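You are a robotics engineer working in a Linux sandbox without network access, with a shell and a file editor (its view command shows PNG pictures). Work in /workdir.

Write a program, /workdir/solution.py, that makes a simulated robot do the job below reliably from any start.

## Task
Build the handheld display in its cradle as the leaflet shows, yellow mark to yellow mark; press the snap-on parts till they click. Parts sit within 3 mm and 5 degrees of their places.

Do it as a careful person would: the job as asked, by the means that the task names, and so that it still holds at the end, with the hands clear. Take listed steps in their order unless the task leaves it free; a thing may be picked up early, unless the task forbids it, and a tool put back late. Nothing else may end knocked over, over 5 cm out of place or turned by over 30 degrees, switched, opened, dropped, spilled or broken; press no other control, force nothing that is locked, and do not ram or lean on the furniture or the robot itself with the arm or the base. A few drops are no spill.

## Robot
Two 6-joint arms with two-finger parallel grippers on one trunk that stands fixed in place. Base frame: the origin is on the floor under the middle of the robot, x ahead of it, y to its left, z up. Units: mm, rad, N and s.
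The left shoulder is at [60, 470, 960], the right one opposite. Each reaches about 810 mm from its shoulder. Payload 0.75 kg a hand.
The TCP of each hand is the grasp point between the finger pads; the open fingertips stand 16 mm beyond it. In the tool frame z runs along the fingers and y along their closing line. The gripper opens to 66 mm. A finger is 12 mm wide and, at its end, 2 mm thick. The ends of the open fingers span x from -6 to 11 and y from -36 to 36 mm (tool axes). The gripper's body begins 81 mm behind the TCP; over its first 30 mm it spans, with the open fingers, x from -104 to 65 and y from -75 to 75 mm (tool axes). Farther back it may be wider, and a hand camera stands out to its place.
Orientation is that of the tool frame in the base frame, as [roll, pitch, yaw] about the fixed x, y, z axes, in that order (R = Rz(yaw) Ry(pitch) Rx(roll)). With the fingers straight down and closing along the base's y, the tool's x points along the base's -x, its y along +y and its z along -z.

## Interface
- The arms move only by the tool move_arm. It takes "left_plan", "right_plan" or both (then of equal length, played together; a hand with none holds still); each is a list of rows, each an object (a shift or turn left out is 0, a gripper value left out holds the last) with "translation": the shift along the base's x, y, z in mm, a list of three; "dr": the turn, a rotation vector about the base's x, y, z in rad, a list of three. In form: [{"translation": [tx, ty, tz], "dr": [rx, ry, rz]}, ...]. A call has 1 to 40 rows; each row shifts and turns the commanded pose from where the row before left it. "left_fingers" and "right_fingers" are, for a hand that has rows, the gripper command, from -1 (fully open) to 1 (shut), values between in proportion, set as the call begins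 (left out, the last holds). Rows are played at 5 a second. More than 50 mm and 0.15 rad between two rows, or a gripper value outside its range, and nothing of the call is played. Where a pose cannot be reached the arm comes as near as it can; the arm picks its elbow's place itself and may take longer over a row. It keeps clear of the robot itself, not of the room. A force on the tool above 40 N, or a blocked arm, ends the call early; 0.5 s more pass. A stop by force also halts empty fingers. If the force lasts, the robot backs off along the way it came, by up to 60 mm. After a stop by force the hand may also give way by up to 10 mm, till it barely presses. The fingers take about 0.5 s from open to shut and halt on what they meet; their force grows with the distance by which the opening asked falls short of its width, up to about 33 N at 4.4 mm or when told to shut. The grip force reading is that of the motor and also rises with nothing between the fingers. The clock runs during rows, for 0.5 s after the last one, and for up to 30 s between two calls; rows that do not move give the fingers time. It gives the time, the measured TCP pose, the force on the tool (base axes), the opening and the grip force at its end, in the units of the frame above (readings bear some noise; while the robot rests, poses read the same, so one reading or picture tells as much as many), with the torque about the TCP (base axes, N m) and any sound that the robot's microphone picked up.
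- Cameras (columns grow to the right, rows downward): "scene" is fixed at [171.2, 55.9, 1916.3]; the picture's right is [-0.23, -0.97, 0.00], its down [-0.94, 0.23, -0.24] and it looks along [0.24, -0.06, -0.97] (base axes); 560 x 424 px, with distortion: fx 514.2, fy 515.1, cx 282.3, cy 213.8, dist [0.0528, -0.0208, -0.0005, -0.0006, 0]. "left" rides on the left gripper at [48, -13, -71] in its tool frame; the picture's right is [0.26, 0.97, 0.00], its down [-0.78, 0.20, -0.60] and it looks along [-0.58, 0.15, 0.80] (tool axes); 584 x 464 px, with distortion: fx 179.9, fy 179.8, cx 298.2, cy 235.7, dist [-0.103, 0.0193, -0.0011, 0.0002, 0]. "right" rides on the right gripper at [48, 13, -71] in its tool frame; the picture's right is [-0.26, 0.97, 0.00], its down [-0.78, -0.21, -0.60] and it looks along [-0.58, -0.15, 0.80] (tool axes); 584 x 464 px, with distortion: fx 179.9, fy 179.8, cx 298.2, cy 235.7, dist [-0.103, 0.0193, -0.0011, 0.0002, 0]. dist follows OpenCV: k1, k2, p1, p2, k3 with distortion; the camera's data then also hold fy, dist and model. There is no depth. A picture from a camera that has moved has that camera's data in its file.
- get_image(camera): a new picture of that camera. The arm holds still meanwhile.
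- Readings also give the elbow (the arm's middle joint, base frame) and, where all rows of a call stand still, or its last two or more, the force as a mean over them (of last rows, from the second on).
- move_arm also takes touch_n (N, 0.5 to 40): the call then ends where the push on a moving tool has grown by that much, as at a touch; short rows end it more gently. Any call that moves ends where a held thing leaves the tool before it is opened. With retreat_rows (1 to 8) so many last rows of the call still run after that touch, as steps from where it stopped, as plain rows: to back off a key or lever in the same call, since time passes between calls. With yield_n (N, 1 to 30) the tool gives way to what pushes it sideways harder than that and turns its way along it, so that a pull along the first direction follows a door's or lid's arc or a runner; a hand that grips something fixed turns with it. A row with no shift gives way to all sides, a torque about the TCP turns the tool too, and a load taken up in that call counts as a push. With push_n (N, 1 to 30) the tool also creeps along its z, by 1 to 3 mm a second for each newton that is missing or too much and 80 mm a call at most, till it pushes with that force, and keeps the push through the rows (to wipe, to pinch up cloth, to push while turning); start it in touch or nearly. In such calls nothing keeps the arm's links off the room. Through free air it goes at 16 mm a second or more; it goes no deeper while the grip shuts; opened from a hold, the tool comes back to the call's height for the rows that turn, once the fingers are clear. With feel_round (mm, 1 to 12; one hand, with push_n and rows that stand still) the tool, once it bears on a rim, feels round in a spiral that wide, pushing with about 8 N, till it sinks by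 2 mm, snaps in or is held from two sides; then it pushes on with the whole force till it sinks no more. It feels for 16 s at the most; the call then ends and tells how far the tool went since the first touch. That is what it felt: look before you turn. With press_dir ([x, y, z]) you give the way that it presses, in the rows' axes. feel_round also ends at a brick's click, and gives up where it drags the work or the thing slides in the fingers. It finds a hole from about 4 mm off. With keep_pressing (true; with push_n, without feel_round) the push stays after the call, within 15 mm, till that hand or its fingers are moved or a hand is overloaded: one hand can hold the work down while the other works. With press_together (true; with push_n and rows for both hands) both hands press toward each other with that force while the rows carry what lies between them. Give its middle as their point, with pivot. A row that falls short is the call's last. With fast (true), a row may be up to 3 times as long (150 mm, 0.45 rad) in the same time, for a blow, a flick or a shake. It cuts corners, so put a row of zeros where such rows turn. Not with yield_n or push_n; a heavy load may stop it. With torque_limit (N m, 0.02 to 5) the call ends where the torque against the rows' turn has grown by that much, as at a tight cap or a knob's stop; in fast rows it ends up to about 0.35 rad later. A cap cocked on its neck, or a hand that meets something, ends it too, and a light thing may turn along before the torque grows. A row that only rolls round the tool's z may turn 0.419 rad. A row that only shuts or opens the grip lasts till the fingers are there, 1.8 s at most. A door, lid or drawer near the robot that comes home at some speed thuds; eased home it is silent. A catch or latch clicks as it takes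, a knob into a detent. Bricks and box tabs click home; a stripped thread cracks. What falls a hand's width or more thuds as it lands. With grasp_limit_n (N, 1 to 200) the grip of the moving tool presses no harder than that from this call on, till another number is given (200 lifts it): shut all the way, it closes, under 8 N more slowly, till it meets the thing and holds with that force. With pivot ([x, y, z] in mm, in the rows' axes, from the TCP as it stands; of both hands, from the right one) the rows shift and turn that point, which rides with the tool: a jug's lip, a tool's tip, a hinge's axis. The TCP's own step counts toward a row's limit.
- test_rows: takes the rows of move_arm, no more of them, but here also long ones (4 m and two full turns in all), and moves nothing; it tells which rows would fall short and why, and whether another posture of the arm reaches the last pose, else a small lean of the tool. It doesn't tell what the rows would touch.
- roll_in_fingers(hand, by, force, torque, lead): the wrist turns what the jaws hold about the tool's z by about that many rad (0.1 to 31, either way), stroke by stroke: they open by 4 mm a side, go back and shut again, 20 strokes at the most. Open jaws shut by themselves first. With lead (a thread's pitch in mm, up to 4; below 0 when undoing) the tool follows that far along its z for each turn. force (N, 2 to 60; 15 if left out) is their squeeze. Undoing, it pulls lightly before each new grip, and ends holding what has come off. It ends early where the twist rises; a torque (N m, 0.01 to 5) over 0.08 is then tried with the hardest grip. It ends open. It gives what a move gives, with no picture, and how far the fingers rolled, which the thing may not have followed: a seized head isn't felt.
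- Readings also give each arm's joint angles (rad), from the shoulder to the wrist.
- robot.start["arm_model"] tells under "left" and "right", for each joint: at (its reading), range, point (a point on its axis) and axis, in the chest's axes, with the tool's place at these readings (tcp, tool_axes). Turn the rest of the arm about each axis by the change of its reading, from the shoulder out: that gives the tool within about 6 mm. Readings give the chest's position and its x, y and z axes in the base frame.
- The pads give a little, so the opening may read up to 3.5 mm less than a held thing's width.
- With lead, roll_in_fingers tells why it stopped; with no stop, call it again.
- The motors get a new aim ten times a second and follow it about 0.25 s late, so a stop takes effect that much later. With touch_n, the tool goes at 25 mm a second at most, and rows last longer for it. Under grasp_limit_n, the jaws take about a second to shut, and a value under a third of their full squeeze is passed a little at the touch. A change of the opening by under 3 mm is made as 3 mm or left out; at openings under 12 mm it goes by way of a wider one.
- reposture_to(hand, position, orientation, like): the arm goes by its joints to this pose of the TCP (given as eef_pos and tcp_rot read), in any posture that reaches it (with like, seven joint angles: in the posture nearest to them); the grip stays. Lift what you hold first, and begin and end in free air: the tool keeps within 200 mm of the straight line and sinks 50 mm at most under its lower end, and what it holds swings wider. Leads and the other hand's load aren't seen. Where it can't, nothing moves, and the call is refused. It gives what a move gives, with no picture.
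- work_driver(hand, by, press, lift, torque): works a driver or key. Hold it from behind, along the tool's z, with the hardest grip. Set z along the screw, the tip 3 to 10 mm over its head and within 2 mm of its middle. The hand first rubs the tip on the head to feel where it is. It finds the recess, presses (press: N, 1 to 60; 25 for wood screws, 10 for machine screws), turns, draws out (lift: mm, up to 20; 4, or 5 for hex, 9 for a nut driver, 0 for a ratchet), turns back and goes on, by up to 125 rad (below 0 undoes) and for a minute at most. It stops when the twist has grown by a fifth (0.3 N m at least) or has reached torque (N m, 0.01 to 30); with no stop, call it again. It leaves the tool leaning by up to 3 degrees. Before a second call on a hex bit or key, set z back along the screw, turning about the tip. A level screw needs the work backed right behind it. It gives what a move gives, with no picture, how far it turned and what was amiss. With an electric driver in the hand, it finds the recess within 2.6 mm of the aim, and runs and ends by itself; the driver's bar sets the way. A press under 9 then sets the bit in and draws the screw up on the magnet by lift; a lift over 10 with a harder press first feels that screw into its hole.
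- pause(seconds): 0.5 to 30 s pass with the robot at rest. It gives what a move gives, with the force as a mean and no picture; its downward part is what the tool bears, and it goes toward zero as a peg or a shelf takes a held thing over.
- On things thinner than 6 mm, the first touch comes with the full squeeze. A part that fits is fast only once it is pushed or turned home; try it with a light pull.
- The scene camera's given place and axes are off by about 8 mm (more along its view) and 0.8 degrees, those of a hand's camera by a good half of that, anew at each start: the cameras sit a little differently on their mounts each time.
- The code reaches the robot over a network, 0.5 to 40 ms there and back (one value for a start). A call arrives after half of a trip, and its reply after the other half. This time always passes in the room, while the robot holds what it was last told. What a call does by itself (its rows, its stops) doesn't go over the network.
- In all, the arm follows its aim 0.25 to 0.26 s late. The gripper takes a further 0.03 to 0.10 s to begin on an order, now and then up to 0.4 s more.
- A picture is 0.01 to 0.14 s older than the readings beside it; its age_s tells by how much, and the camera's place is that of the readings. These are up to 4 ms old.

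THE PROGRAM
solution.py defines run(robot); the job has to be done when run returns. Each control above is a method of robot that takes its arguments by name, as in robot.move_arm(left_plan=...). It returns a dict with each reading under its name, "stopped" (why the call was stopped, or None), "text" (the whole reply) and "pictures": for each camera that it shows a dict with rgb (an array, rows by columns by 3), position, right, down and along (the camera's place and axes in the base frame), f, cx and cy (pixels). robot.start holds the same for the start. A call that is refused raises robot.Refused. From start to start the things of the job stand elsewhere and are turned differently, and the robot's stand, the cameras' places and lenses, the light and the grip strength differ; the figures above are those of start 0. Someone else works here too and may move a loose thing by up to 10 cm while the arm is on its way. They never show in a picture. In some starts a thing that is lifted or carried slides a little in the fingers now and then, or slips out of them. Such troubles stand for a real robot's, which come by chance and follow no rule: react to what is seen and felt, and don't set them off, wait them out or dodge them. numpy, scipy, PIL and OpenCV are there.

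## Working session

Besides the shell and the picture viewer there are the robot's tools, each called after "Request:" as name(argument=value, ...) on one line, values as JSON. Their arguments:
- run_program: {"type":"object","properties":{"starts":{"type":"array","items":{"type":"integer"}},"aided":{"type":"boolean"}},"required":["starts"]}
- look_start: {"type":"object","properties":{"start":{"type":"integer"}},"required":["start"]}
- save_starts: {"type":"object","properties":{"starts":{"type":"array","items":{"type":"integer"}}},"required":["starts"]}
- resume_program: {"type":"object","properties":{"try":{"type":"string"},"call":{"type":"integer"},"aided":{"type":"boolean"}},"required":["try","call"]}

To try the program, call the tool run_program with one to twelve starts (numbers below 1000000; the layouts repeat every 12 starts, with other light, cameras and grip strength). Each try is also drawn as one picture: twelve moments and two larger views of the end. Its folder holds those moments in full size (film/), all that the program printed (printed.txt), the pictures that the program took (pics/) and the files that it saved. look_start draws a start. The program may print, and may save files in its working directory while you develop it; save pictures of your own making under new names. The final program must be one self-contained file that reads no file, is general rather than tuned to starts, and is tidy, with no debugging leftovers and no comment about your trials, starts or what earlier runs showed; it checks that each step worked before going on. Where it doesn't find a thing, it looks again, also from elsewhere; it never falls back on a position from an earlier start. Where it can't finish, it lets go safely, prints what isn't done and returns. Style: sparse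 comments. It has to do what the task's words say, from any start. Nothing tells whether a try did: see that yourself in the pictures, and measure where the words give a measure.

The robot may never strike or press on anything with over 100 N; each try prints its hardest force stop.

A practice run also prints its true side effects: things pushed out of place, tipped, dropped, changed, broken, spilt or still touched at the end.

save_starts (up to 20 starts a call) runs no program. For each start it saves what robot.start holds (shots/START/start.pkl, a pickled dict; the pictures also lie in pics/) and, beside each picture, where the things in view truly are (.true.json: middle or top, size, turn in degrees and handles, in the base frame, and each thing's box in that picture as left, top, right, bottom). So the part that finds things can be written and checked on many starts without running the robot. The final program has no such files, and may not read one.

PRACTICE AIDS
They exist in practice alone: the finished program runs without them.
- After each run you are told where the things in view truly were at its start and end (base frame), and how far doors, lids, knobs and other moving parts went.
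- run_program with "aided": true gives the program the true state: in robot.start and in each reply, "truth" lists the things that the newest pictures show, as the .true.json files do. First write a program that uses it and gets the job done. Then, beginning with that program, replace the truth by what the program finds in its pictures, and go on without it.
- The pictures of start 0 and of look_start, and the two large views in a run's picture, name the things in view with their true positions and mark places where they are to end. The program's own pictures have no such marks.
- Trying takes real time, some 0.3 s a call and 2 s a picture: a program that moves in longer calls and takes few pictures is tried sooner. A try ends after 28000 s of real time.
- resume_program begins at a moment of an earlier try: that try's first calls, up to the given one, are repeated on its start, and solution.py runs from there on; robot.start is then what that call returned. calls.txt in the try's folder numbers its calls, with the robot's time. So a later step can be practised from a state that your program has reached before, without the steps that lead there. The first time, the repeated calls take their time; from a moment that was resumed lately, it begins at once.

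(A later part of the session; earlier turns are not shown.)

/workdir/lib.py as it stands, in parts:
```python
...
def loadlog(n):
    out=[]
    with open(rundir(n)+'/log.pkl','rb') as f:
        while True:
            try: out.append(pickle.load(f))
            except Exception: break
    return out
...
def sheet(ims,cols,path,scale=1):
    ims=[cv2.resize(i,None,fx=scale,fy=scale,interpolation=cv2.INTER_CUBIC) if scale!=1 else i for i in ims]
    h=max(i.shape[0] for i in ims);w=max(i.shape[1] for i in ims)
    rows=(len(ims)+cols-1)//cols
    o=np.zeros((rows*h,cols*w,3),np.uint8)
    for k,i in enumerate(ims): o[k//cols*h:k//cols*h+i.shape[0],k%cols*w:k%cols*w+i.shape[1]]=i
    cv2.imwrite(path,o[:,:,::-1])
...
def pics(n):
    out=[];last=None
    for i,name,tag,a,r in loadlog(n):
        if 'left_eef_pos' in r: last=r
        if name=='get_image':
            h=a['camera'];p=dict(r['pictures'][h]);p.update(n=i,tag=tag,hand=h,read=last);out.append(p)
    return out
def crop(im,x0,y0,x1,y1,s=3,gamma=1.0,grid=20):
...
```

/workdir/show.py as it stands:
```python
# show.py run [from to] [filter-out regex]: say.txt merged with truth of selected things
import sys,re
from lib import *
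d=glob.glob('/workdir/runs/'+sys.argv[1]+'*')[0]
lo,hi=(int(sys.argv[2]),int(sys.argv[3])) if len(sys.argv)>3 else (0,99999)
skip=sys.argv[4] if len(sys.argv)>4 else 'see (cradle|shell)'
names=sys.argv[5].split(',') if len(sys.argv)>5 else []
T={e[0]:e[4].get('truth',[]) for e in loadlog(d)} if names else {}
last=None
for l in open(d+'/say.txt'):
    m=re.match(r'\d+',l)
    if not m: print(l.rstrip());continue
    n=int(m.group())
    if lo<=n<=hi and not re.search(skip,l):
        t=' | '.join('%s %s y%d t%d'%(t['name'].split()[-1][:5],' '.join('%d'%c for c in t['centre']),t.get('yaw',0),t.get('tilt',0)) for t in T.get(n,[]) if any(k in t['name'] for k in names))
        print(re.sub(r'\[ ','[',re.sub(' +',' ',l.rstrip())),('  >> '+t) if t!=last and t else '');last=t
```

View /workdir/tmp/a.png

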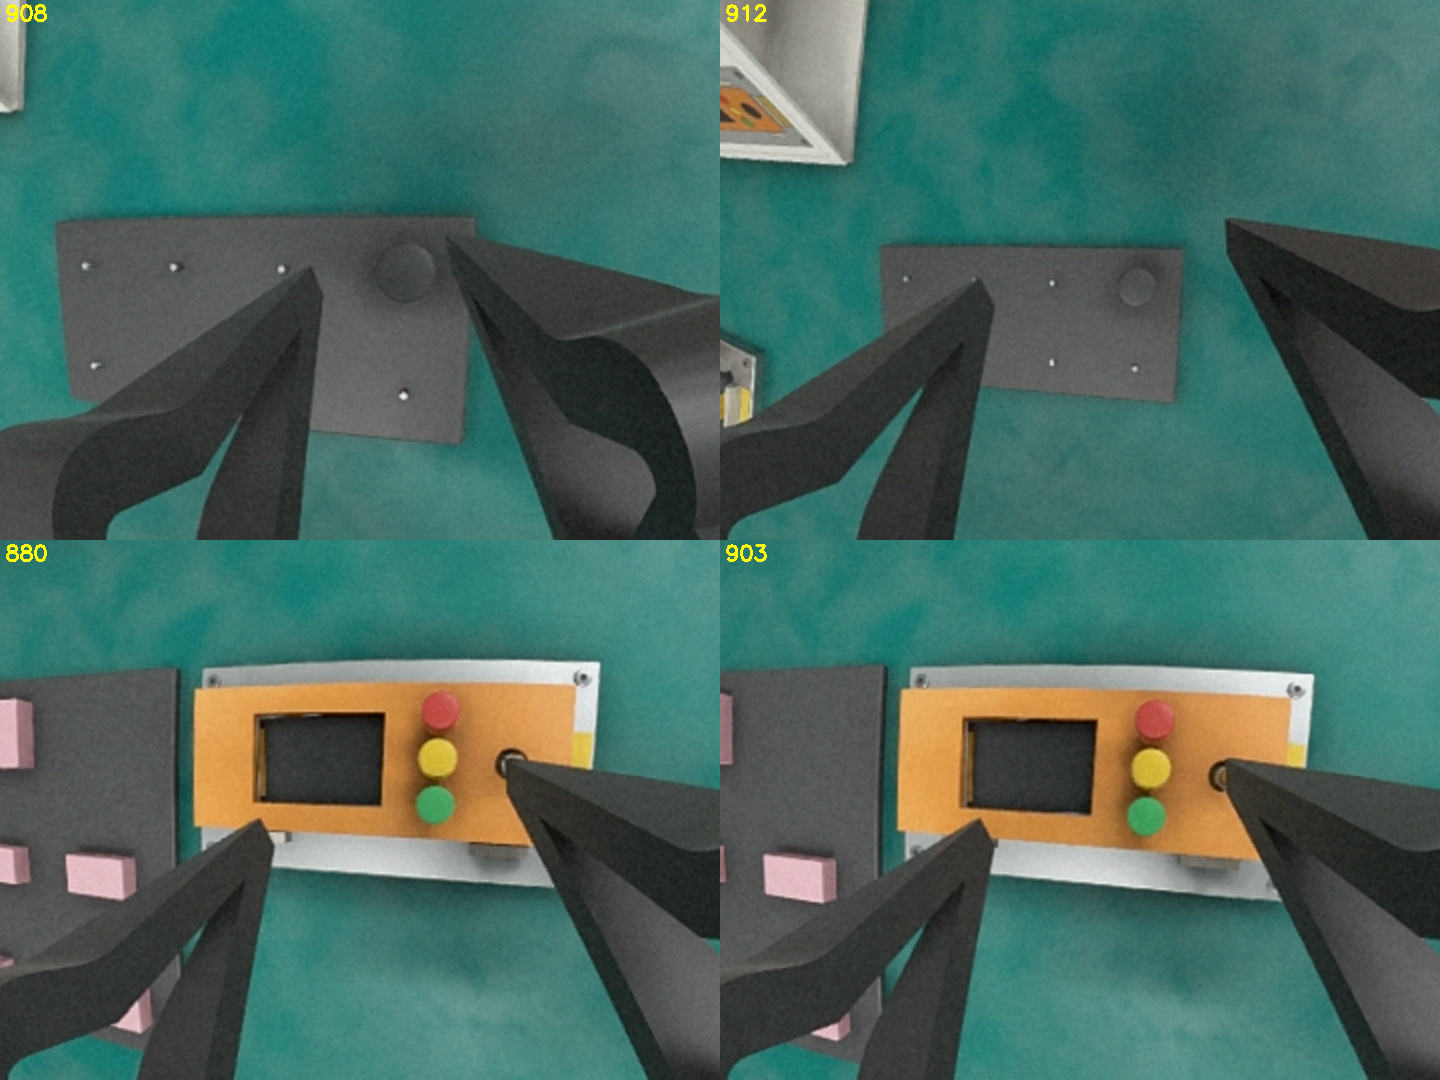

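```bash
cd /workdir && grep -n "TROUBLE\|CHECKP\|TEXT" runs/024_start114/say.txt | tail -22; cat runs/024_start114/printed.txt | tail -20; grep -n "TROUBLE" runs/024_start11*/say.txt
```

```text
288:292 CHECKPOINT 6
331:334 CHECKPOINT 7
371:375 CHECKPOINT 8
421:418 CHECKPOINT 9
473:458 CHECKPOINT 10
526:499 CHECKPOINT 11
578:539 CHECKPOINT 12
631:580 CHECKPOINT 12p
649:594    TEXT ['heard: snap, snap']
661:603 CHECKPOINT 13
718:651 CHECKPOINT 13p
735:664    TEXT ['heard: snap']
746:671 CHECKPOINT 14
804:713 CHECKPOINT 14p
819:723    TEXT ['heard: snap']
835:734 CHECKPOINT 15
891:775 CHECKPOINT 15p
907:786    TEXT ['heard: snap']
922:797 CHECKPOINT 16
1033:866    TEXT ['heard: thud']
1034:867 TROUBLE the green cap is not in the fingers
1199:959 TROUBLE the green cap does not go in
right stopped: stopped in row 2 (right hand): the force on the tool passed its limit at 40 N (the readings are from after the stop); the commanded pose is now the measured one
right stopped: stopped in row 2 (right hand): the force on the tool passed its limit at 40 N (the readings are from after the stop); the commanded pose is now the measured one
right stopped: stopped in row 5 (right hand): the held thing left the tool; the commanded pose is now the measured one
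Traceback (most recent call last):
  File "solution.py", line 1448, in run
    main(job,first)
    ~~~~^^^^^^^^^^^
  File "solution.py", line 1452, in main
    save(job,k);job.fit(STEPS[k])
                ~~~~~~~^^^^^^^^^^
  File "solution.py", line 1368, in fit
    self.put(arm, step, thing, putting - taking)
    ~~~~~~~~^^^^^^^^^^^^^^^^^^^^^^^^^^^^^^^^^^^^
  File "solution.py", line 1332, in put
    raise Trouble("the %s does not go in" % thing.kind)
<run_path>.Trouble: the green cap does not go in
runs/024_start113/say.txt:1056:908 TROUBLE the knob is not where it was
runs/024_start113/say.txt:1060:915 TROUBLE the knob is not where it was
runs/024_start113/say.txt:1064:922 TROUBLE the knob is not where it was
runs/024_start113/say.txt:1068:929 TROUBLE the knob is not where it was
runs/024_start114/say.txt:1034:867 TROUBLE the green cap is not in the fingers
runs/024_start114/say.txt:1199:959 TROUBLE the green cap does not go in
runs/024_start115/say.txt:67:78 TROUBLE the shell is not in the fingers
runs/024_start115/say.txt:230:223 TROUBLE the speaker does not go in
```

```bash
cd /workdir && grep -h "stopped" runs/0*/printed.txt | cut -c1-110 | sed 's/[0-9.]\+/N/g' | sort | uniq -c | sort -rn | head; grep -l "left the tool" runs/0*/printed.txt
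```

```text
      7 right stopped: stopped in row N (right hand): the force on the tool passed its limit at N N (the readings are
      2 left stopped: stopped in row N (left hand): the force on the tool passed its limit at N N (the readings are f
      1 {'stopped': None, 'text': 'right hand would fall short: row N (row N: joint N at its end (N is at the shoulder
      1 right stopped: stopped in row N (right hand): the held thing left the tool; the commanded pose is now the meas
      1 right stopped: stopped in row N (right hand): the held thing left the tool; the commanded pose is now the mea
      1 dict_keys(['stopped', 'text', 'taken', 'truth', 'pictures'])
runs/020_start108/printed.txt
runs/024_start114/printed.txt
```

```bash
cd /workdir && python3 show.py 024_start114 797 960 'see (cradle|shell|board|frame)|press ' green,yellow | cut -c1-170 | head -130
```

```text
797 see cover OK 0.74 n216 s0 [-0.1 0. 0.1 -0.5 -1. -2.1]   >> cap 500 -38 793 y-110 t0 | cap 672 -331 752 y-89 t0
797 see yellow cap OK 0.43 n20 s0 [-0. -0.1 -0. 0.1 0. -0. ] 
797 CHECKPOINT 16 
797 green cap right [30. 45. 105.] 
802 see green cap OK 0.92 n18 s1 [-2.1 -0.4 0. 0. -0. -0.1] 
804 see green cap OK 0.89 n26 s1 [-0.3 -0.2 0.2 -1.2 0.3 0. ] 
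804 nudge [-2.8 1. 16.7] F [3.8 1.2 1.8] 
805 nudge [-0.4 -0.4 12.5] F [-14.4 -0.8 2.5] 
806 nudge [0.9 -0.6 9.5] F [-14.7 -1.2 2.6] 
807 nudge [0.2 1.1 7.2] F [-10. -1.9 3.4] 
808 nudge [0.6 0.5 4.5] F [-9.1 -0.6 3.3] 
809 nudge [-0.2 0.2 1.3] F [-13. -0.9 2.9] 
810 nudge [-0. -0.2 0.3] F [-14.2 -0.6 4.1] 
811 gripped 11.6 19.0 [-6.2 -0.3 2. ]   >> cap 500 -38 793 y-110 t0 | cap 674 -332 752 y-90 t1
817 see cover OK 0.80 n346 s1 [-0. 0.1 0.2 2.4 -1.4 0.1]   >> cap 500 -38 793 y-110 t0 | cap 424 -9 820 y-119 t1
817 see green cap NO 0.42 n11 s0 [1.2 -0.1 -0.5 6. 12.1 0. ] 
821 see cover OK 0.70 n223 s0 [0.2 -0. -0.1 -0.1 -0.8 -1.2]   >> cap 500 -38 793 y-110 t0 | cap 486 -39 825 y-119 t0
821 see green cap NO 0.62 n10 s0 [1.2 -0.2 -1.2 11.3 15.2 -0. ] 
823 see cover OK 0.65 n249 s0 [-0. -0.1 0. 0.1 0.4 -1.8]   >> cap 500 -38 793 y-110 t0 | cap 487 -38 805 y-119 t0
823 see green cap NO 0.54 n10 s0 [1.3 -0.2 -0.5 11.6 14.2 0. ] 
823 hover [1.5 -0.6 15.6 -9.8 -1.5 3.1] 
823 nudge [1.6 -0.1 15.6] F [1.7 1.5 3. ] 
824 nudge [-0.1 0.5 12.7] F [1.8 0.1 2.8]   >> cap 500 -38 793 y-110 t0 | cap 485 -37 802 y-119 t0
825 nudge [-0.7 0.8 10.2] F [1.4 2.3 2.5]   >> cap 500 -38 793 y-110 t0 | cap 484 -37 799 y-119 t0
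826 nudge [-0.2 1. 9.1] F [0.5 2.3 4.4]   >> cap 500 -38 793 y-110 t0 | cap 485 -37 798 y-119 t1
827 nudge [-0.3 0.3 6.4] F [1.7 3.6 3.5]   >> cap 500 -38 793 y-110 t0 | cap 485 -38 795 y-119 t1
828 nudge [-0.3 0.1 4.9] F [1.8 2.6 3.1]   >> cap 500 -38 793 y-110 t0 | cap 485 -38 794 y-119 t1
829 nudge [0.2 0.5 4.7] F [0.7 3.6 8.8] 
830 see cover OK 0.68 n257 s0 [-0.2 0.1 0. -0. -0.3 -0.3] 
830 see green cap NO 0.34 n11 s0 [1.3 -0.1 -0.5 6.2 12.3 0. ] 
830 down [0. 0.3 4.7 -3.7 -7.8 1.3] 
834 see cover OK 0.80 n347 s2 [0. -0.3 0.3 1.8 -1.4 4. ]   >> cap 500 -38 793 y-110 t0 | cap 423 -10 819 y-119 t0
834 see green cap NO 0.42 n11 s0 [1.2 -0.1 -0.7 6.7 12.9 0. ] 
838 see cover OK 0.70 n222 s0 [-0.1 -0.2 0.1 0.1 0.2 1.1]   >> cap 500 -38 793 y-110 t0 | cap 486 -38 824 y-119 t1
838 see green cap NO 0.58 n10 s0 [1.2 -0.2 -1.5 13.3 15.6 -0. ] 
840 see cover OK 0.66 n252 s1 [0.1 -0.2 0.1 0.5 -0.1 0.7]   >> cap 500 -38 793 y-110 t0 | cap 485 -38 804 y-119 t1
840 see green cap NO 0.51 n10 s0 [1.3 -0.2 -0.8 10.6 13.4 0. ] 
840 hover [0.6 -0.8 15.3 -2.8 -0.5 -2.9] 
840 nudge [0.8 -0.6 15.3] F [2.5 2.5 3. ] 
841 nudge [-0.6 0.5 13.5] F [2.8 2.7 3.7]   >> cap 500 -38 793 y-110 t0 | cap 484 -37 802 y-119 t1
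842 nudge [-1.1 0.1 9.8] F [-1.1 -0.9 2.1]   >> cap 500 -38 793 y-110 t0 | cap 483 -38 799 y-119 t1
843 nudge [-0.1 0.4 7.8] F [0.6 -0.5 3.7]   >> cap 500 -37 793 y-110 t0 | cap 484 -37 797 y-119 t1
844 nudge [-0.3 0.1 5.2] F [-0.5 -0.7 2.6]   >> cap 500 -37 793 y-110 t0 | cap 484 -37 794 y-119 t1
845 nudge [0.3 0.4 5. ] F [-4.1 -3.5 7.1]   >> cap 500 -37 793 y-110 t0 | cap 485 -37 794 y-119 t1
846 see cover OK 0.66 n259 s1 [0. 0.1 -0. -0.6 0.5 2.4] 
846 see green cap NO 0.31 n12 s0 [3. -0. 0.8 -1.5 61.9 0. ] 
846 down [0. 0.5 5. -4. -1.9 0.5] 
850 see cover OK 0.80 n346 s1 [0. -0. 0.1 2.5 -1.3 0.2]   >> cap 499 -38 793 y-110 t0 | cap 422 -7 819 y-119 t1
850 see green cap NO 0.42 n11 s0 [1.3 -0.1 -0.7 6.4 13.4 0. ] 
854 see cover OK 0.68 n218 s1 [0.1 -0.1 -0. 0.2 -0.2 -2.8]   >> cap 499 -38 793 y-110 t0 | cap 485 -37 825 y-119 t1
854 see green cap NO 0.64 n10 s0 [1. -0.2 -2.6 14. 19. -0. ] 
856 see cover OK 0.67 n256 s0 [-0. -0.2 0.1 0.4 -0.3 -1. ]   >> cap 499 -38 793 y-110 t0 | cap 484 -38 805 y-119 t1
856 see green cap NO 0.47 n10 s0 [1.3 -0.1 -1. 10. 13.7 0. ] 
856 hover [0. -0. 16. -4. 3.3 -0.3] 
856 nudge [0. -0. 16.] F [1.8 2.5 3.1] 
857 nudge [-0.1 -0.3 13.4] F [1.6 2.2 2.2]   >> cap 499 -38 793 y-110 t0 | cap 484 -38 802 y-119 t1
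858 nudge [-0. -0. 10.5] F [1.9 2.5 4.3]   >> cap 499 -38 793 y-110 t0 | cap 484 -38 799 y-119 t1
859 nudge [0.2 0.2 8.9] F [1.1 2. 4.7]   >> cap 500 -38 793 y-110 t0 | cap 485 -38 798 y-119 t1
860 nudge [-0.1 -0.6 5.5] F [1.5 2.7 3.4]   >> cap 500 -38 793 y-110 t0 | cap 484 -38 794 y-119 t1
861 nudge [0. -0.8 5. ] F [0.6 1. 5.1] 
862 nudge [0.4 -0.1 4.7] F [-0.3 0.2 5.6]   >> cap 500 -38 793 y-110 t0 | cap 485 -38 794 y-119 t1
863 nudge [0.6 0.3 4.6] F [-0.6 0.3 7.2]   >> cap 500 -37 793 y-110 t0 | cap 485 -37 794 y-119 t1
864 see cover OK 0.65 n258 s1 [-0.1 0.4 -0.3 -1.3 0.4 0.4] 
864 see green cap NO 0.32 n12 s0 [3.1 0. 1. -3.3 57.3 0. ] 
864 down [0.4 0.1 4.7 -0.6 -4. -0.1] 
866 TEXT ['heard: thud']   >> cap 500 -38 793 y-110 t0 | cap 352 -56 747 y153 t93
867 TROUBLE the green cap is not in the fingers   >> cap 500 -38 793 y-110 t0 | cap 349 -55 746 y152 t88
871 find [(np.float64(0.23), array([355.7, -55.7, 746. ])), (np.float64(0.44), array([355.3, -56.4, 742. ]))] 
871 green cap right [30. 90. 105.] 
876 see green cap OK 0.58 n25 s1 [-0. 1. 0.5 -0.3 -0. 0. ] 
878 see green cap OK 0.54 n26 s1 [0.2 -0. 0.1 -0.3 -0.1 0. ] 
878 nudge [-0.1 -1.6 18. ] F [1.7 0.5 2.1] 
879 nudge [-0.6 -0.3 15.2] F [-6.5 -5.6 2.9] 
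880 nudge [-0.1 0.1 12.1] F [-6.4 -5.9 2.9] 
881 nudge [0.6 0.5 10.2] F [-4.4 -4. 3.6] 
882 nudge [0.6 0.1 7.9] F [-5.4 -5.4 4.2] 
883 nudge [0.6 0.1 5.4] F [-4.8 -4.7 2.6] 
884 nudge [0.6 -0.2 2.8] F [-4.4 -5.5 3.7] 
885 nudge [0.7 -0.1 0.1] F [-4.9 -3.4 3.8] 
886 gripped 11.1 19.6 [-5.8 -4.9 3.7]   >> cap 500 -38 793 y-110 t0 | cap 353 -50 747 y-176 t96
892 see cover OK 0.81 n352 s1 [-0.2 0.1 0.1 1.1 -0.7 -1.1]   >> cap 500 -38 793 y-110 t0 | cap 428 -3 821 y110 t95
892 see green cap NO 0.30 n11 s0 [0.4 -0. -0.1 0.5 3.7 -0. ] 
896 see cover OK 0.68 n224 s1 [0.1 -0.1 -0.1 0.2 -0.3 -2.9]   >> cap 500 -38 793 y-110 t0 | cap 489 -34 827 y109 t95
896 see green cap NO 0.26 n11 s0 [0.1 0. 0.2 -2.2 1.5 0. ] 
898 see cover OK 0.65 n245 s0 [-0.2 -0. 0.1 -0. 0.1 -1. ]   >> cap 500 -38 793 y-110 t0 | cap 489 -36 805 y109 t96
898 see green cap NO 0.19 n15 s0 [3.2 0. -0.4 1.4 11.1 -0.1] 
898 hover [-0.9 -0.1 14.2 4.4 1.1 4.1] 
898 nudge [-0.9 -0.4 14.2] F [-0.2 0.1 3.5] 
899 nudge [-0.3 -0.3 13.2] F [-2.2 -1.1 4.6]   >> cap 500 -37 793 y-110 t0 | cap 489 -36 805 y109 t96
900 nudge [-0.2 -0.1 13.1] F [-6.8 -5.4 7.1]   >> cap 501 -37 793 y-111 t0 | cap 489 -36 805 y109 t96
901 see cover OK 0.65 n254 s1 [-0. 0.3 -0.1 -0.8 -0.4 -1.2] 
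901 see green cap NO 0.15 n13 s0 [1.7 0. 0.2 -1.4 17.8 0. ] 
901 down [-0.4 0. 13.2 6.5 -1.2 5.1] 
905 see cover OK 0.80 n359 s1 [-0.2 0.1 0.1 1.2 -0.5 -1. ]   >> cap 500 -37 793 y-111 t0 | cap 427 -6 823 y109 t95
905 see green cap NO 0.36 n10 s0 [0.5 -0. -0.4 2.2 3.9 -0. ] 
909 see cover OK 0.66 n220 s1 [-0.1 -0.2 -0.1 0. -0.2 -2.2]   >> cap 500 -37 793 y-111 t0 | cap 490 -34 827 y109 t96
909 see green cap NO 0.54 n15 s0 [5.2 0. 0.3 0. 35.4 0.2] 
911 see cover OK 0.66 n244 s0 [-0.1 -0.1 0.1 0.1 -0.1 -0.7]   >> cap 500 -37 793 y-111 t0 | cap 489 -35 808 y109 t95
911 see green cap NO 0.26 n15 s0 [2.5 0.1 0.9 -4.8 6.5 0.1] 
911 hover [-0.3 0.5 16.7 6.9 -6.9 9.3] 
911 nudge [-0.4 0.4 16.7] F [1.3 1.3 3.6] 
912 nudge [0.3 0. 13.7] F [1.6 2.5 2.8]   >> cap 500 -37 793 y-111 t0 | cap 490 -36 805 y109 t95
913 nudge [0.8 0.5 13.6] F [0.5 3. 6.4]   >> cap 501 -37 793 y-114 t1 | cap 490 -35 805 y110 t95
914 nudge [1.2 0.8 13.3] F [0.1 3.1 6.5]   >> cap 501 -37 793 y-118 t1 | cap 491 -35 805 y110 t95
915 nudge [1.3 1.3 12.8] F [1.7 2.7 8.3]   >> cap 501 -37 793 y-121 t0 | cap 491 -35 805 y108 t92
916 see cover OK 0.63 n243 s0 [-0.1 0.1 -0.2 -0.7 -0.4 -1.1] 
916 see green cap NO 0.20 n12 s0 [1.9 -0. -0.5 0.7 26.1 -0. ] 
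916 down [1.4 0.8 12.8 13. -16.3 14.9] 
920 see cover OK 0.80 n358 s1 [-0.2 -0.1 0.3 1.5 -1. 0.4]   >> cap 500 -37 793 y-121 t0 | cap 427 -5 820 y107 t92
920 see green cap NO 0.29 n10 s0 [0.2 -0. -0.2 2.1 2.4 -0. ] 
924 see cover OK 0.67 n222 s0 [-0.1 -0.1 -0.1 -0. -0.3 -1. ]   >> cap 500 -37 793 y-121 t0 | cap 490 -35 828 y107 t92
924 see green cap NO 0.23 n11 s0 [-0.2 0. 0.4 -0.7 -1.5 0. ] 
926 see cover OK 0.66 n247 s0 [0.1 -0. -0.1 -0.2 -0. -1. ]   >> cap 500 -37 793 y-121 t0 | cap 489 -36 806 y108 t92
926 see green cap NO 0.24 n17 s0 [3.3 -0. 0.2 -1.1 45.4 0. ] 
926 hover [-0.3 0.1 14.6 1.8 -0.1 5.3] 
926 nudge [-0.3 0. 14.6] F [1.3 1.2 2.4] 
927 nudge [-0.2 0.3 13.1] F [2.4 2.7 3.4]   >> cap 500 -37 793 y-121 t0 | cap 490 -35 805 y108 t92
928 nudge [0.2 0.7 13. ] F [-2. -0.3 5.6]   >> cap 500 -37 793 y-123 t0 | cap 490 -35 805 y108 t92
929 nudge [0.3 1.2 13. ] F [-1.7 1.5 6. ]   >> cap 500 -37 793 y-124 t0 | cap 490 -35 805 y108 t92
930 nudge [0.6 1.5 13. ] F [0.8 3.3 8.1]   >> cap 500 -37 793 y-126 t1 | cap 490 -34 805 y107 t92
931 see cover OK 0.65 n244 s0 [-0.2 -0.1 0.1 -0.3 -0. -0.8] 
931 see green cap NO 0.26 n15 s0 [1.7 0. 0.6 -4.3 42.8 -0.1] 
931 down [1. 1.1 12.9 7.2 -10. 6. ] 
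935 see cover OK 0.80 n357 s0 [-0. 0.1 0.1 0.8 -0.3 0.9]   >> cap 500 -37 793 y-126 t0 | cap 427 -4 822 y109 t96
935 see green cap NO 0.26 n11 s0 [0.5 -0. -0.2 1.7 5.3 -0. ] 
939 see cover OK 0.67 n227 s0 [-0. 0. 0. 0. -0.5 -1. ]   >> cap 500 -37 793 y-126 t0 | cap 489 -36 824 y108 t96
939 see green cap NO 0.41 n19 s0 [5.2 -0. -0.8 3.6 38.4 -0.1] 
941 see cover OK 0.63 n238 s0 [0.1 -0.1 -0. 0.2 -0.5 -0.4]   >> cap 500 -37 793 y-126 t0 | cap 490 -35 807 y108 t96
941 see green cap NO 0.31 n16 s0 [4.9 -0.2 -1.2 16.3 64.5 -0.1] 
941 hover [0.8 0.6 16.2 3.9 1.9 1.5] 
```

```bash
cd /workdir && cat > t23.py <<'E'
import sys
from lib import *
def show(d,lo,hi,side,name):
    for n,nm,tag,k,r in loadlog(glob.glob('runs/'+d+'*')[0]):
        if lo<=n<=hi:
            t=[x for x in r.get('truth',[]) if name in x['name']]
            print(n,nm,len(k.get(side+'_plan',[])),r.get('clock'),r.get(side+'_eef_pos'),r.get(side+'_gripper_width'),r.get(side+'_grip_force'),(r.get('stopped') or '')[:60],[l for l in r.get('text','').split('\n') if 'heard' in l],[(x['centre'],x.get('yaw'),x.get('tilt')) for x in t])
if __name__=='__main__': show(sys.argv[1],int(sys.argv[2]),int(sys.argv[3]),sys.argv[4],sys.argv[5])
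E
python3 t23.py 024_start114 862 868 right green; python3 t23.py 024_start115 74 90 right shell; grep -n "TROUBLE" runs/02[0-3]*/say.txt
```

```text
862 move_arm 1 1177.9 [479.6, -41.4, 810.3] 11.3 17.2  [] [([485.0, -38.0, 794.0], -119.0, 1)]
863 move_arm 1 1178.7 [479.8, -41.1, 810.2] 11.3 17.2  [] [([485.0, -37.0, 794.0], -119.0, 1)]
864 get_image 0 None None None None  [] [([485.0, -37.0, 794.0], -119.0, 1)]
865 move_arm 6 1180.8 [480.2, -41.0, 845.8] 11.3 17.3  [] [([485.0, -37.0, 830.0], -119.0, 1)]
866 move_arm 5 1182.7 [418.6, -10.5, 847.4] 0.0 5.7 stopped in row 5 (right hand): the held thing left the tool; ['heard: thud'] [([352.0, -56.0, 747.0], 153.0, 93)]
867 move_arm 5 1184.2 [414.7, -9.2, 832.3] 0.0 4.8  [] [([349.0, -55.0, 746.0], 152.0, 88)]
868 move_arm 3 1185.8 [414.4, -9.6, 831.7] 65.9 0.0  [] [([349.0, -55.0, 746.0], 152.0, 88)]
74 move_arm 1 193.6 [341.4, -230.1, 773.9] 65.9 0.1  [] [([341.0, -216.0, 752.0], -102.0, 0)]
75 move_arm 1 194.3 [341.0, -228.5, 774.3] 65.9 0.0  [] [([341.0, -216.0, 752.0], -102.0, 0)]
76 move_arm 1 195.1 [341.3, -229.7, 774.5] 65.9 0.1  [] [([341.0, -216.0, 752.0], -102.0, 0)]
77 move_arm 1 195.9 [341.3, -229.8, 774.6] 65.9 0.1  [] [([341.0, -216.0, 752.0], -102.0, 0)]
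78 move_arm 10 200.1 [342.0, -228.7, 775.6] 0.0 25.7  [] [([341.0, -216.0, 752.0], -102.0, 0)]
79 move_arm 3 201.6 [342.0, -229.1, 775.5] 65.9 0.1  [] [([341.0, -216.0, 752.0], -102.0, 0)]
80 move_arm 12 204.6 [343.3, -223.3, 894.6] 65.9 0.1  [] [([341.0, -216.0, 752.0], -102.0, 0)]
81 move_arm 4 205.9 [344.7, -216.7, 885.8] 65.9 0.1  [] [([341.0, -216.0, 752.0], -102.0, 0)]
82 get_image 0 None None None None  [] [([341.0, -216.0, 752.0], -102.0, 0)]
83 move_arm 15 210.5 [341.5, -230.1, 803.8] 65.9 0.0  [] [([341.0, -216.0, 752.0], -102.0, 0)]
84 move_arm 3 211.7 [341.2, -230.4, 803.5] 65.9 0.0  [] [([341.0, -216.0, 752.0], -102.0, 0)]
85 get_image 0 None None None None  [] [([341.0, -216.0, 752.0], -102.0, 0)]
86 move_arm 6 213.6 [339.2, -231.9, 776.0] 65.9 0.0  [] [([341.0, -216.0, 752.0], -102.0, 0)]
87 get_image 0 None None None None  [] [([341.0, -216.0, 752.0], -102.0, 0)]
88 move_arm 1 214.4 [339.6, -232.1, 772.4] 65.9 0.0  [] [([341.0, -216.0, 752.0], -102.0, 0)]
89 move_arm 1 215.2 [339.4, -231.8, 770.0] 65.9 0.0  [] [([341.0, -216.0, 752.0], -102.0, 0)]
90 move_arm 1 215.9 [338.9, -232.1, 766.5] 65.9 0.1  [] [([341.0, -216.0, 752.0], -102.0, 0)]
runs/022_start109/say.txt:191:490 TROUBLE the diffuser does not go in
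runs/023_start111/say.txt:76:88 TROUBLE the speaker is not where it was
```

```bash
cd /workdir && python3 show.py 024_start115 60 230 'see (cradle)' shell,speaker | cut -c1-170 | head -120; python3 - <<'E'
from lib import *
L=loadlog(glob.glob('runs/020_start108*')[0])
for i,e in enumerate(L):
    if 'left the tool' in (e[4].get('stopped') or ''):
        print(i,e[4]['text'][:300])
        for j in range(i-3,min(i+3,len(L))):
            r=L[j][4];print(L[j][0],L[j][1],r.get('right_eef_pos'),r.get('right_gripper_width'),[(t['name'],t['centre'],t.get('tilt')) for t in r.get('truth',[]) if t.get('tilt',0)>5 or t['centre'][2]>790])
E
```

```text
60 nudge [-0.2 -0.4 13.4] F [-1.9 0.2 -2.9]   >> shell 341 -216 752 y-102 t0 | speak 490 -365 745 y-57 t0
61 nudge [-0. -0.3 13.6] F [0.2 -0.8 -2.5] 
62 nudge [0.9 -0.1 13.9] F [0.2 -0.2 -1.4] 
63 nudge [-0.1 0.3 13.7] F [0.8 -0.9 -1.8] 
64 nudge [-0.3 0.2 13.8] F [-1.4 -0.6 -3.6] 
65 nudge [0.1 -0.2 13.9] F [1. 0. -1.2] 
66 nudge [0.2 -0.1 14. ] F [0.4 0. -2.3] 
67 nudge [0. -0.8 13.9] F [-0.1 0.7 -2.9] 
68 nudge [0. -0.5 14. ] F [0.9 -0.3 -2.8] 
69 nudge [-0.2 -0.1 14. ] F [-0.2 -0.7 -3.5] 
70 nudge [-0.1 0.1 14.1] F [0.2 0.1 -3. ] 
71 nudge [-0. -0. 14.2] F [0.4 0.5 -4.5] 
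72 nudge [0.1 0.1 14.3] F [-0.3 1.4 -4. ] 
73 nudge [0.2 -0.6 14.2] F [-1.3 1. -3.6] 
74 nudge [0.2 -0.2 14.5] F [1.7 0.2 -3.4] 
75 nudge [-0.1 1.4 14.9] F [-0.3 -1.3 -1.9] 
76 nudge [0.1 0.2 15. ] F [0.2 1.2 -3.4] 
78 gripped 0.0 25.7 [3.1 1.4 -2.2] 
78 TROUBLE the shell is not in the fingers 
82 find [(np.float64(0.26), array([331.1, -221.5, 740. ])), (np.float64(0.51), array([331.1, -221.3, 740. ]))] 
82 shell right [30. 180. 180.] 
85 see shell OK 0.52 n455 s0 [-0.8 -0. -0. 0. -0.5 3.3] 
87 see shell OK 0.54 n474 s1 [-0.3 0.3 0.1 0.4 -2.1 -0.3] 
87 nudge [-1. -0.7 17.3] F [-2.5 -1.8 2.8] 
88 nudge [-0.2 -0.6 13.9] F [-0.6 -0.6 1.8] 
89 nudge [-0.2 -0.1 11.6] F [0.5 -0.5 3. ] 
90 nudge [-0.5 -0.1 8.4] F [-0.9 -0.1 2.3] 
91 nudge [0.4 -0.9 5.8] F [-0.5 1.2 1.7] 
92 nudge [0.2 -0.6 3.8] F [-0.4 -0.7 2.4] 
93 nudge [-0.4 0.7 0.7] F [-1.3 -0.9 3.3] 
94 nudge [-0.8 0.1 -0.7] F [-1.2 -0.8 3.5] 
95 gripped 57.4 22.5 [-0.9 0.7 3. ]   >> shell 341 -217 752 y-102 t0 | speak 490 -365 745 y-57 t0
100 see shell OK 0.60 n442 s1 [0.6 -0.1 0.1 -2. -7.4 0.2]   >> shell 416 -3 828 y-90 t0 | speak 490 -365 745 y-57 t0
103 see shell OK 0.61 n455 s0 [0.1 -0. 0.1 -2.1 -1.1 -0.7]   >> shell 500 -10 803 y-90 t1 | speak 490 -365 745 y-57 t0
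105 see shell OK 0.67 n436 s1 [0.1 -0.1 0.1 -0.5 4.4 1.4]   >> shell 499 -10 781 y-90 t1 | speak 490 -365 745 y-57 t0
105 hover [-0.8 -0.4 19.4 -0.1 5.7 4.2] 
105 nudge [-0.4 0.8 19.4] F [-2.2 -2.6 1.8] 
106 nudge [-0.3 -1.8 14.5] F [-7.7 -4.8 1.8]   >> shell 500 -12 777 y-90 t0 | speak 490 -365 745 y-57 t0
107 nudge [-0.4 -1. 12.5] F [-1.1 -1. 2.7]   >> shell 500 -11 775 y-90 t0 | speak 490 -365 745 y-57 t0
108 nudge [-0.2 -0.2 12.6] F [0.4 0.5 1.3]   >> shell 500 -10 775 y-90 t1 | speak 490 -365 745 y-57 t0
109 nudge [-0.6 0.5 10.2] F [2.3 0.4 2.4]   >> shell 499 -10 773 y-90 t1 | speak 490 -365 745 y-57 t0
110 nudge [-1.7 -0.7 6.2] F [2. 1.7 2.9]   >> shell 498 -11 769 y-89 t1 | speak 490 -365 745 y-57 t0
111 nudge [-0.2 -0.3 2.9] F [-10.4 -7.6 1.8]   >> shell 500 -11 765 y-90 t0 | speak 490 -365 745 y-57 t0
112 nudge [-0.1 -0.4 -0. ] F [-11.1 -7.4 2.6]   >> shell 500 -11 762 y-90 t0 | speak 490 -365 745 y-57 t0
113 see shell OK 0.67 n383 s1 [-0. -0. 0.2 1.5 3.7 0.6] 
113 down [0.3 0. 0.2 -5.4 -2. 6.2] 
118 see shell OK 0.75 n346 s0 [0.3 0.2 0.1 0.1 -0.6 5. ] 
118 left [0.2 0.1 0. 0. -0.2 4.7] 
118 CHECKPOINT 1 
118 speaker right [30. 45. 165.] 
122 see speaker OK 0.91 n72 s1 [-0. -0.3 0.6 -1.2 -0.1 -0.1] 
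124 see speaker OK 0.84 n72 s1 [0.1 -0.3 0.6 -0.7 -0.3 -0.1] 
124 nudge [0.7 0.5 16.4] F [0.4 0.4 2.3] 
125 nudge [0.5 -1.7 13.5] F [0.6 -0.5 2.2] 
126 nudge [0.7 -0.6 11.5] F [-0.4 -0.4 3.2] 
127 nudge [0.7 0.6 9.4] F [-0.9 -1.2 2.9] 
128 nudge [-0.4 0.5 6.3] F [-3.6 0.2 2.3] 
129 nudge [0.1 0.2 4. ] F [-1.8 0.5 4.1] 
130 nudge [0.4 -0.5 1.1] F [-2.7 -0.1 3.4] 
131 nudge [0.2 -0.7 -0.8] F [-3.4 -0.1 4.1] 
132 gripped 26.3 19.0 [-4.3 -0.3 3. ]   >> shell 500 -11 762 y-90 t0 | speak 491 -365 745 y-57 t0
137 see shell OK 0.71 n236 s1 [-0.2 -0.1 -0.2 -1.4 -0.1 3. ]   >> shell 500 -11 762 y-90 t0 | speak 418 -1 821 y-28 t0
137 see speaker OK 0.64 n65 s3 [0.3 -0.1 1.7 5.8 -11.6 -0. ] 
140 see shell OK 0.59 n205 s1 [0.3 -0.2 -0. 0.1 -2.3 0.4]   >> shell 500 -11 762 y-90 t0 | speak 500 -38 792 y-27 t1
140 see speaker OK 0.74 n49 s2 [-0. -0.1 1.3 2.8 -5.5 -0. ] 
142 see shell OK 0.58 n236 s1 [0.3 -0. -0.1 -0.9 -3.1 1. ]   >> shell 500 -11 762 y-90 t0 | speak 500 -41 771 y-28 t0
142 see speaker OK 0.67 n53 s5 [-0. -0.2 1.6 6.8 -20.7 -0. ] 
142 hover [-0.6 -0.3 12.5 1.9 -1.6 -2.1] 
142 nudge [0.1 -0.6 12.5] F [0.6 -0.3 2.5] 
143 nudge [0.4 -0.3 10.5] F [1.1 0.4 1.7]   >> shell 500 -11 762 y-90 t0 | speak 500 -41 769 y-27 t0
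144 nudge [-0.6 -0.8 6.2] F [-3. -2.1 2.4]   >> shell 500 -11 762 y-90 t0 | speak 499 -41 764 y-27 t0
145 nudge [-1. -0.5 4.7] F [-1.8 -1.7 2.3]   >> shell 500 -11 762 y-90 t0 | speak 499 -41 763 y-27 t0
146 nudge [-0.9 0. 4.1] F [-1.9 -1.6 2.2]   >> shell 500 -11 762 y-90 t0 | speak 499 -40 762 y-27 t0
147 nudge [-0.7 -0.2 3.9] F [-1.2 -0.6 2.7]   >> shell 500 -11 762 y-90 t0 | speak 499 -41 762 y-27 t0
148 nudge [-0.2 -0.7 4. ] F [0.8 0.9 3.1]   >> shell 500 -11 762 y-90 t0 | speak 500 -41 762 y-27 t0
149 nudge [0.4 -0.4 2.6] F [1.8 0.7 3. ]   >> shell 500 -11 762 y-90 t0 | speak 500 -41 761 y-27 t0
150 nudge [0.5 0.2 2.5] F [-0.1 -1.8 5.3]   >> shell 500 -10 762 y-90 t0 | speak 501 -40 761 y-28 t0
151 nudge [0.6 0.9 2.4] F [0.9 -0.3 6.2]   >> shell 500 -10 762 y-90 t0 | speak 501 -40 761 y-28 t1
152 see shell OK 0.53 n245 s1 [-0.2 0.2 0.2 -1. -1.9 0.2] 
152 see speaker OK 0.66 n56 s1 [0.1 -0.1 0.5 2.9 -3.7 -0. ] 
152 down [0.7 -0.3 2.3 1.7 -11.9 -3.5] 
156 see shell OK 0.72 n228 s3 [-0.7 -0.2 -0.3 -1.3 0.8 -3.1]   >> shell 500 -10 762 y-90 t0 | speak 418 0 824 y-27 t0
156 see speaker OK 0.62 n65 s1 [0.1 -0.1 0.8 3.6 -11.9 -0. ] 
159 see shell OK 0.59 n207 s1 [0. -0.1 0.1 0.6 -0.8 -2.7]   >> shell 500 -10 762 y-90 t0 | speak 500 -39 792 y-27 t1
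159 see speaker OK 0.69 n53 s1 [-0.1 -0. 0.5 -0.6 7.3 -0. ] 
161 see shell OK 0.58 n236 s0 [-0. 0. 0.1 -1.4 -1.1 -0.6]   >> shell 500 -10 762 y-90 t0 | speak 500 -40 771 y-28 t1
161 see speaker NO 0.59 n65 s0 [-0.1 -0.1 0.7 3.5 -6.3 -0. ] 
161 hover [0.1 -0.4 13.4 -1.5 -2.9 -3. ] 
161 nudge [0.4 -0. 13.4] F [2.4 2.4 2.6] 
162 nudge [0.1 -0. 9.9] F [1.1 0.3 2.2]   >> shell 500 -10 762 y-90 t0 | speak 500 -40 768 y-28 t1
163 nudge [-0.1 -0. 7. ] F [1.7 1.9 2.8]   >> shell 500 -10 762 y-90 t0 | speak 500 -40 765 y-28 t1
164 nudge [-0.3 -0.3 3.8] F [2.7 0.7 2.9]   >> shell 500 -10 762 y-90 t0 | speak 500 -40 762 y-28 t1
165 nudge [-0.4 0.1 3. ] F [-1.1 -2.8 6. ]   >> shell 500 -10 762 y-90 t0 | speak 500 -40 761 y-28 t1
166 nudge [0.1 0.8 2.7] F [0.5 -1. 6. ]   >> shell 500 -9 762 y-90 t0 | speak 500 -39 761 y-28 t1
167 nudge [0.1 0.9 2.6] F [-2.3 -3. 8.1] 
168 see shell OK 0.51 n247 s3 [-0.6 0.4 0.1 -0.8 -1. -2.7] 
168 see speaker OK 0.62 n59 s0 [0.1 -0. 0. 1.1 -0.3 -0. ] 
168 down [0.3 0.2 2.6 -3.1 -9.5 -1.7] 
172 see shell OK 0.72 n232 s4 [-0.5 -0.4 -0.4 -0.9 1.7 -5. ]   >> shell 500 -10 762 y-90 t0 | speak 418 -1 822 y-28 t1
172 see speaker OK 0.59 n65 s1 [0. -0.1 0.6 3.8 -17.7 -0. ] 
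175 see shell OK 0.62 n207 s4 [0.3 -0.3 0.2 -0.3 -0.8 -6.6]   >> shell 500 -10 762 y-90 t0 | speak 500 -38 791 y-27 t1
175 see speaker OK 0.60 n65 s1 [0.1 -0. 0.3 -0.5 -13.2 -0. ] 
177 see shell OK 0.59 n238 s2 [0.2 -0.2 0.2 -0.7 -1.3 -3.5]   >> shell 500 -10 762 y-90 t0 | speak 499 -40 770 y-28 t1
177 see speaker OK 0.70 n65 s0 [0.1 -0. -0.2 -1.5 -2.9 -0. ] 
177 hover [-0.5 0.6 12.5 1.4 -2. -1.8] 
177 nudge [-0.7 -0.3 12.5] F [-0.8 -0.1 2.6] 
178 nudge [-1.1 -0.1 9.3] F [-1.1 -0.7 3.1]   >> shell 500 -10 762 y-90 t0 | speak 499 -40 767 y-28 t1
179 nudge [0.6 0.6 6.5] F [-8.2 -7. 3.5]   >> shell 500 -10 762 y-90 t0 | speak 500 -39 764 y-28 t1
180 nudge [0.9 1.1 5.3] F [-7.5 -7.7 2.7]   >> shell 500 -9 762 y-90 t0 | speak 501 -38 763 y-28 t1
181 nudge [0.9 1.2 5.2] F [4.1 2.4 1.7] 
182 nudge [-0.4 -0.8 3. ] F [5.3 5.8 -0.3]   >> shell 500 -10 762 y-90 t0 | speak 499 -40 761 y-28 t1
183 nudge [0.1 0.2 2.7] F [4.1 3.1 6.5]   >> shell 500 -9 762 y-90 t0 | speak 500 -39 760 y-28 t1
184 see shell OK 0.52 n239 s1 [-0.1 0.2 0. -1.2 -1.1 -2. ] 
184 see speaker NO 0.58 n65 s0 [0.1 0. -0.2 0.1 3.5 -0. ] 
184 down [0. 0. 2.7 6.4 -5. 1.9] 
188 see shell OK 0.72 n246 s4 [0.3 -0.6 -0.3 -0.7 0.3 2.2]   >> shell 500 -10 762 y-90 t0 | speak 417 0 823 y-28 t1
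188 see speaker OK 0.64 n65 s1 [0. -0.1 0.4 1.9 -10.3 -0. ] 
191 see shell OK 0.61 n207 s8 [1. -0.5 0. -0.2 -0.9 1. ]   >> shell 500 -10 762 y-90 t0 | speak 500 -39 791 y-28 t1
191 see speaker OK 0.65 n65 s0 [0.1 -0. 0.1 -0.9 -5.7 -0. ] 
193 see shell OK 0.56 n241 s4 [0.6 -0.3 0.1 -0.1 -1.9 1.1]   >> shell 500 -10 762 y-90 t0 | speak 498 -42 766 y-28 t2
127 clock: 272.5
left_eef_pos: [374.8, 524.4, 935.3]
left_tcp_rot: [3.133, 0.035, -1.558]
left_contact_force: [-0.6, 0.3, -0.9]
left_ft_torque: [0.0, -0.06, 0.02]
left_gripper_width: 66.0
left_grip_force: 0.0
left_joint angles: [-0.15, -0.037, 0.0, 2.046, -0.038, 1.138, 1.449]
left_elbow: [108.0, 477.0,
124 move_arm [368.9, -353.1, 758.9] 47.7 []
125 move_arm [369.0, -353.0, 755.3] 47.7 []
126 move_arm [369.0, -352.4, 754.4] 33.2 []
127 move_arm [371.5, -355.5, 833.2] 0.0 []
128 get_image None None []
```

```bash
cd /workdir && grep -l "feel_round\|push_n\|yield_n" *.py runs/*/solution.py | head; python3 - <<'E'
from lib import *
P={p['n']:p for p in pics(glob.glob('runs/024_start114*')[0])}
ims=[]
for n,box in ((871,(230,170,350,290)),(876,(230,170,350,290)),(878,(230,170,350,290)),(817,(230,190,350,310)),(823,(230,190,350,310)),(830,(230,190,350,310)),(892,(230,190,350,310)),(898,(230,190,350,310))):
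    ims.append(crop(P[n]['rgb'],*box,3,0.8))
sheet(ims,4,'tmp/a.png')
E
```

```text
(no output)
```

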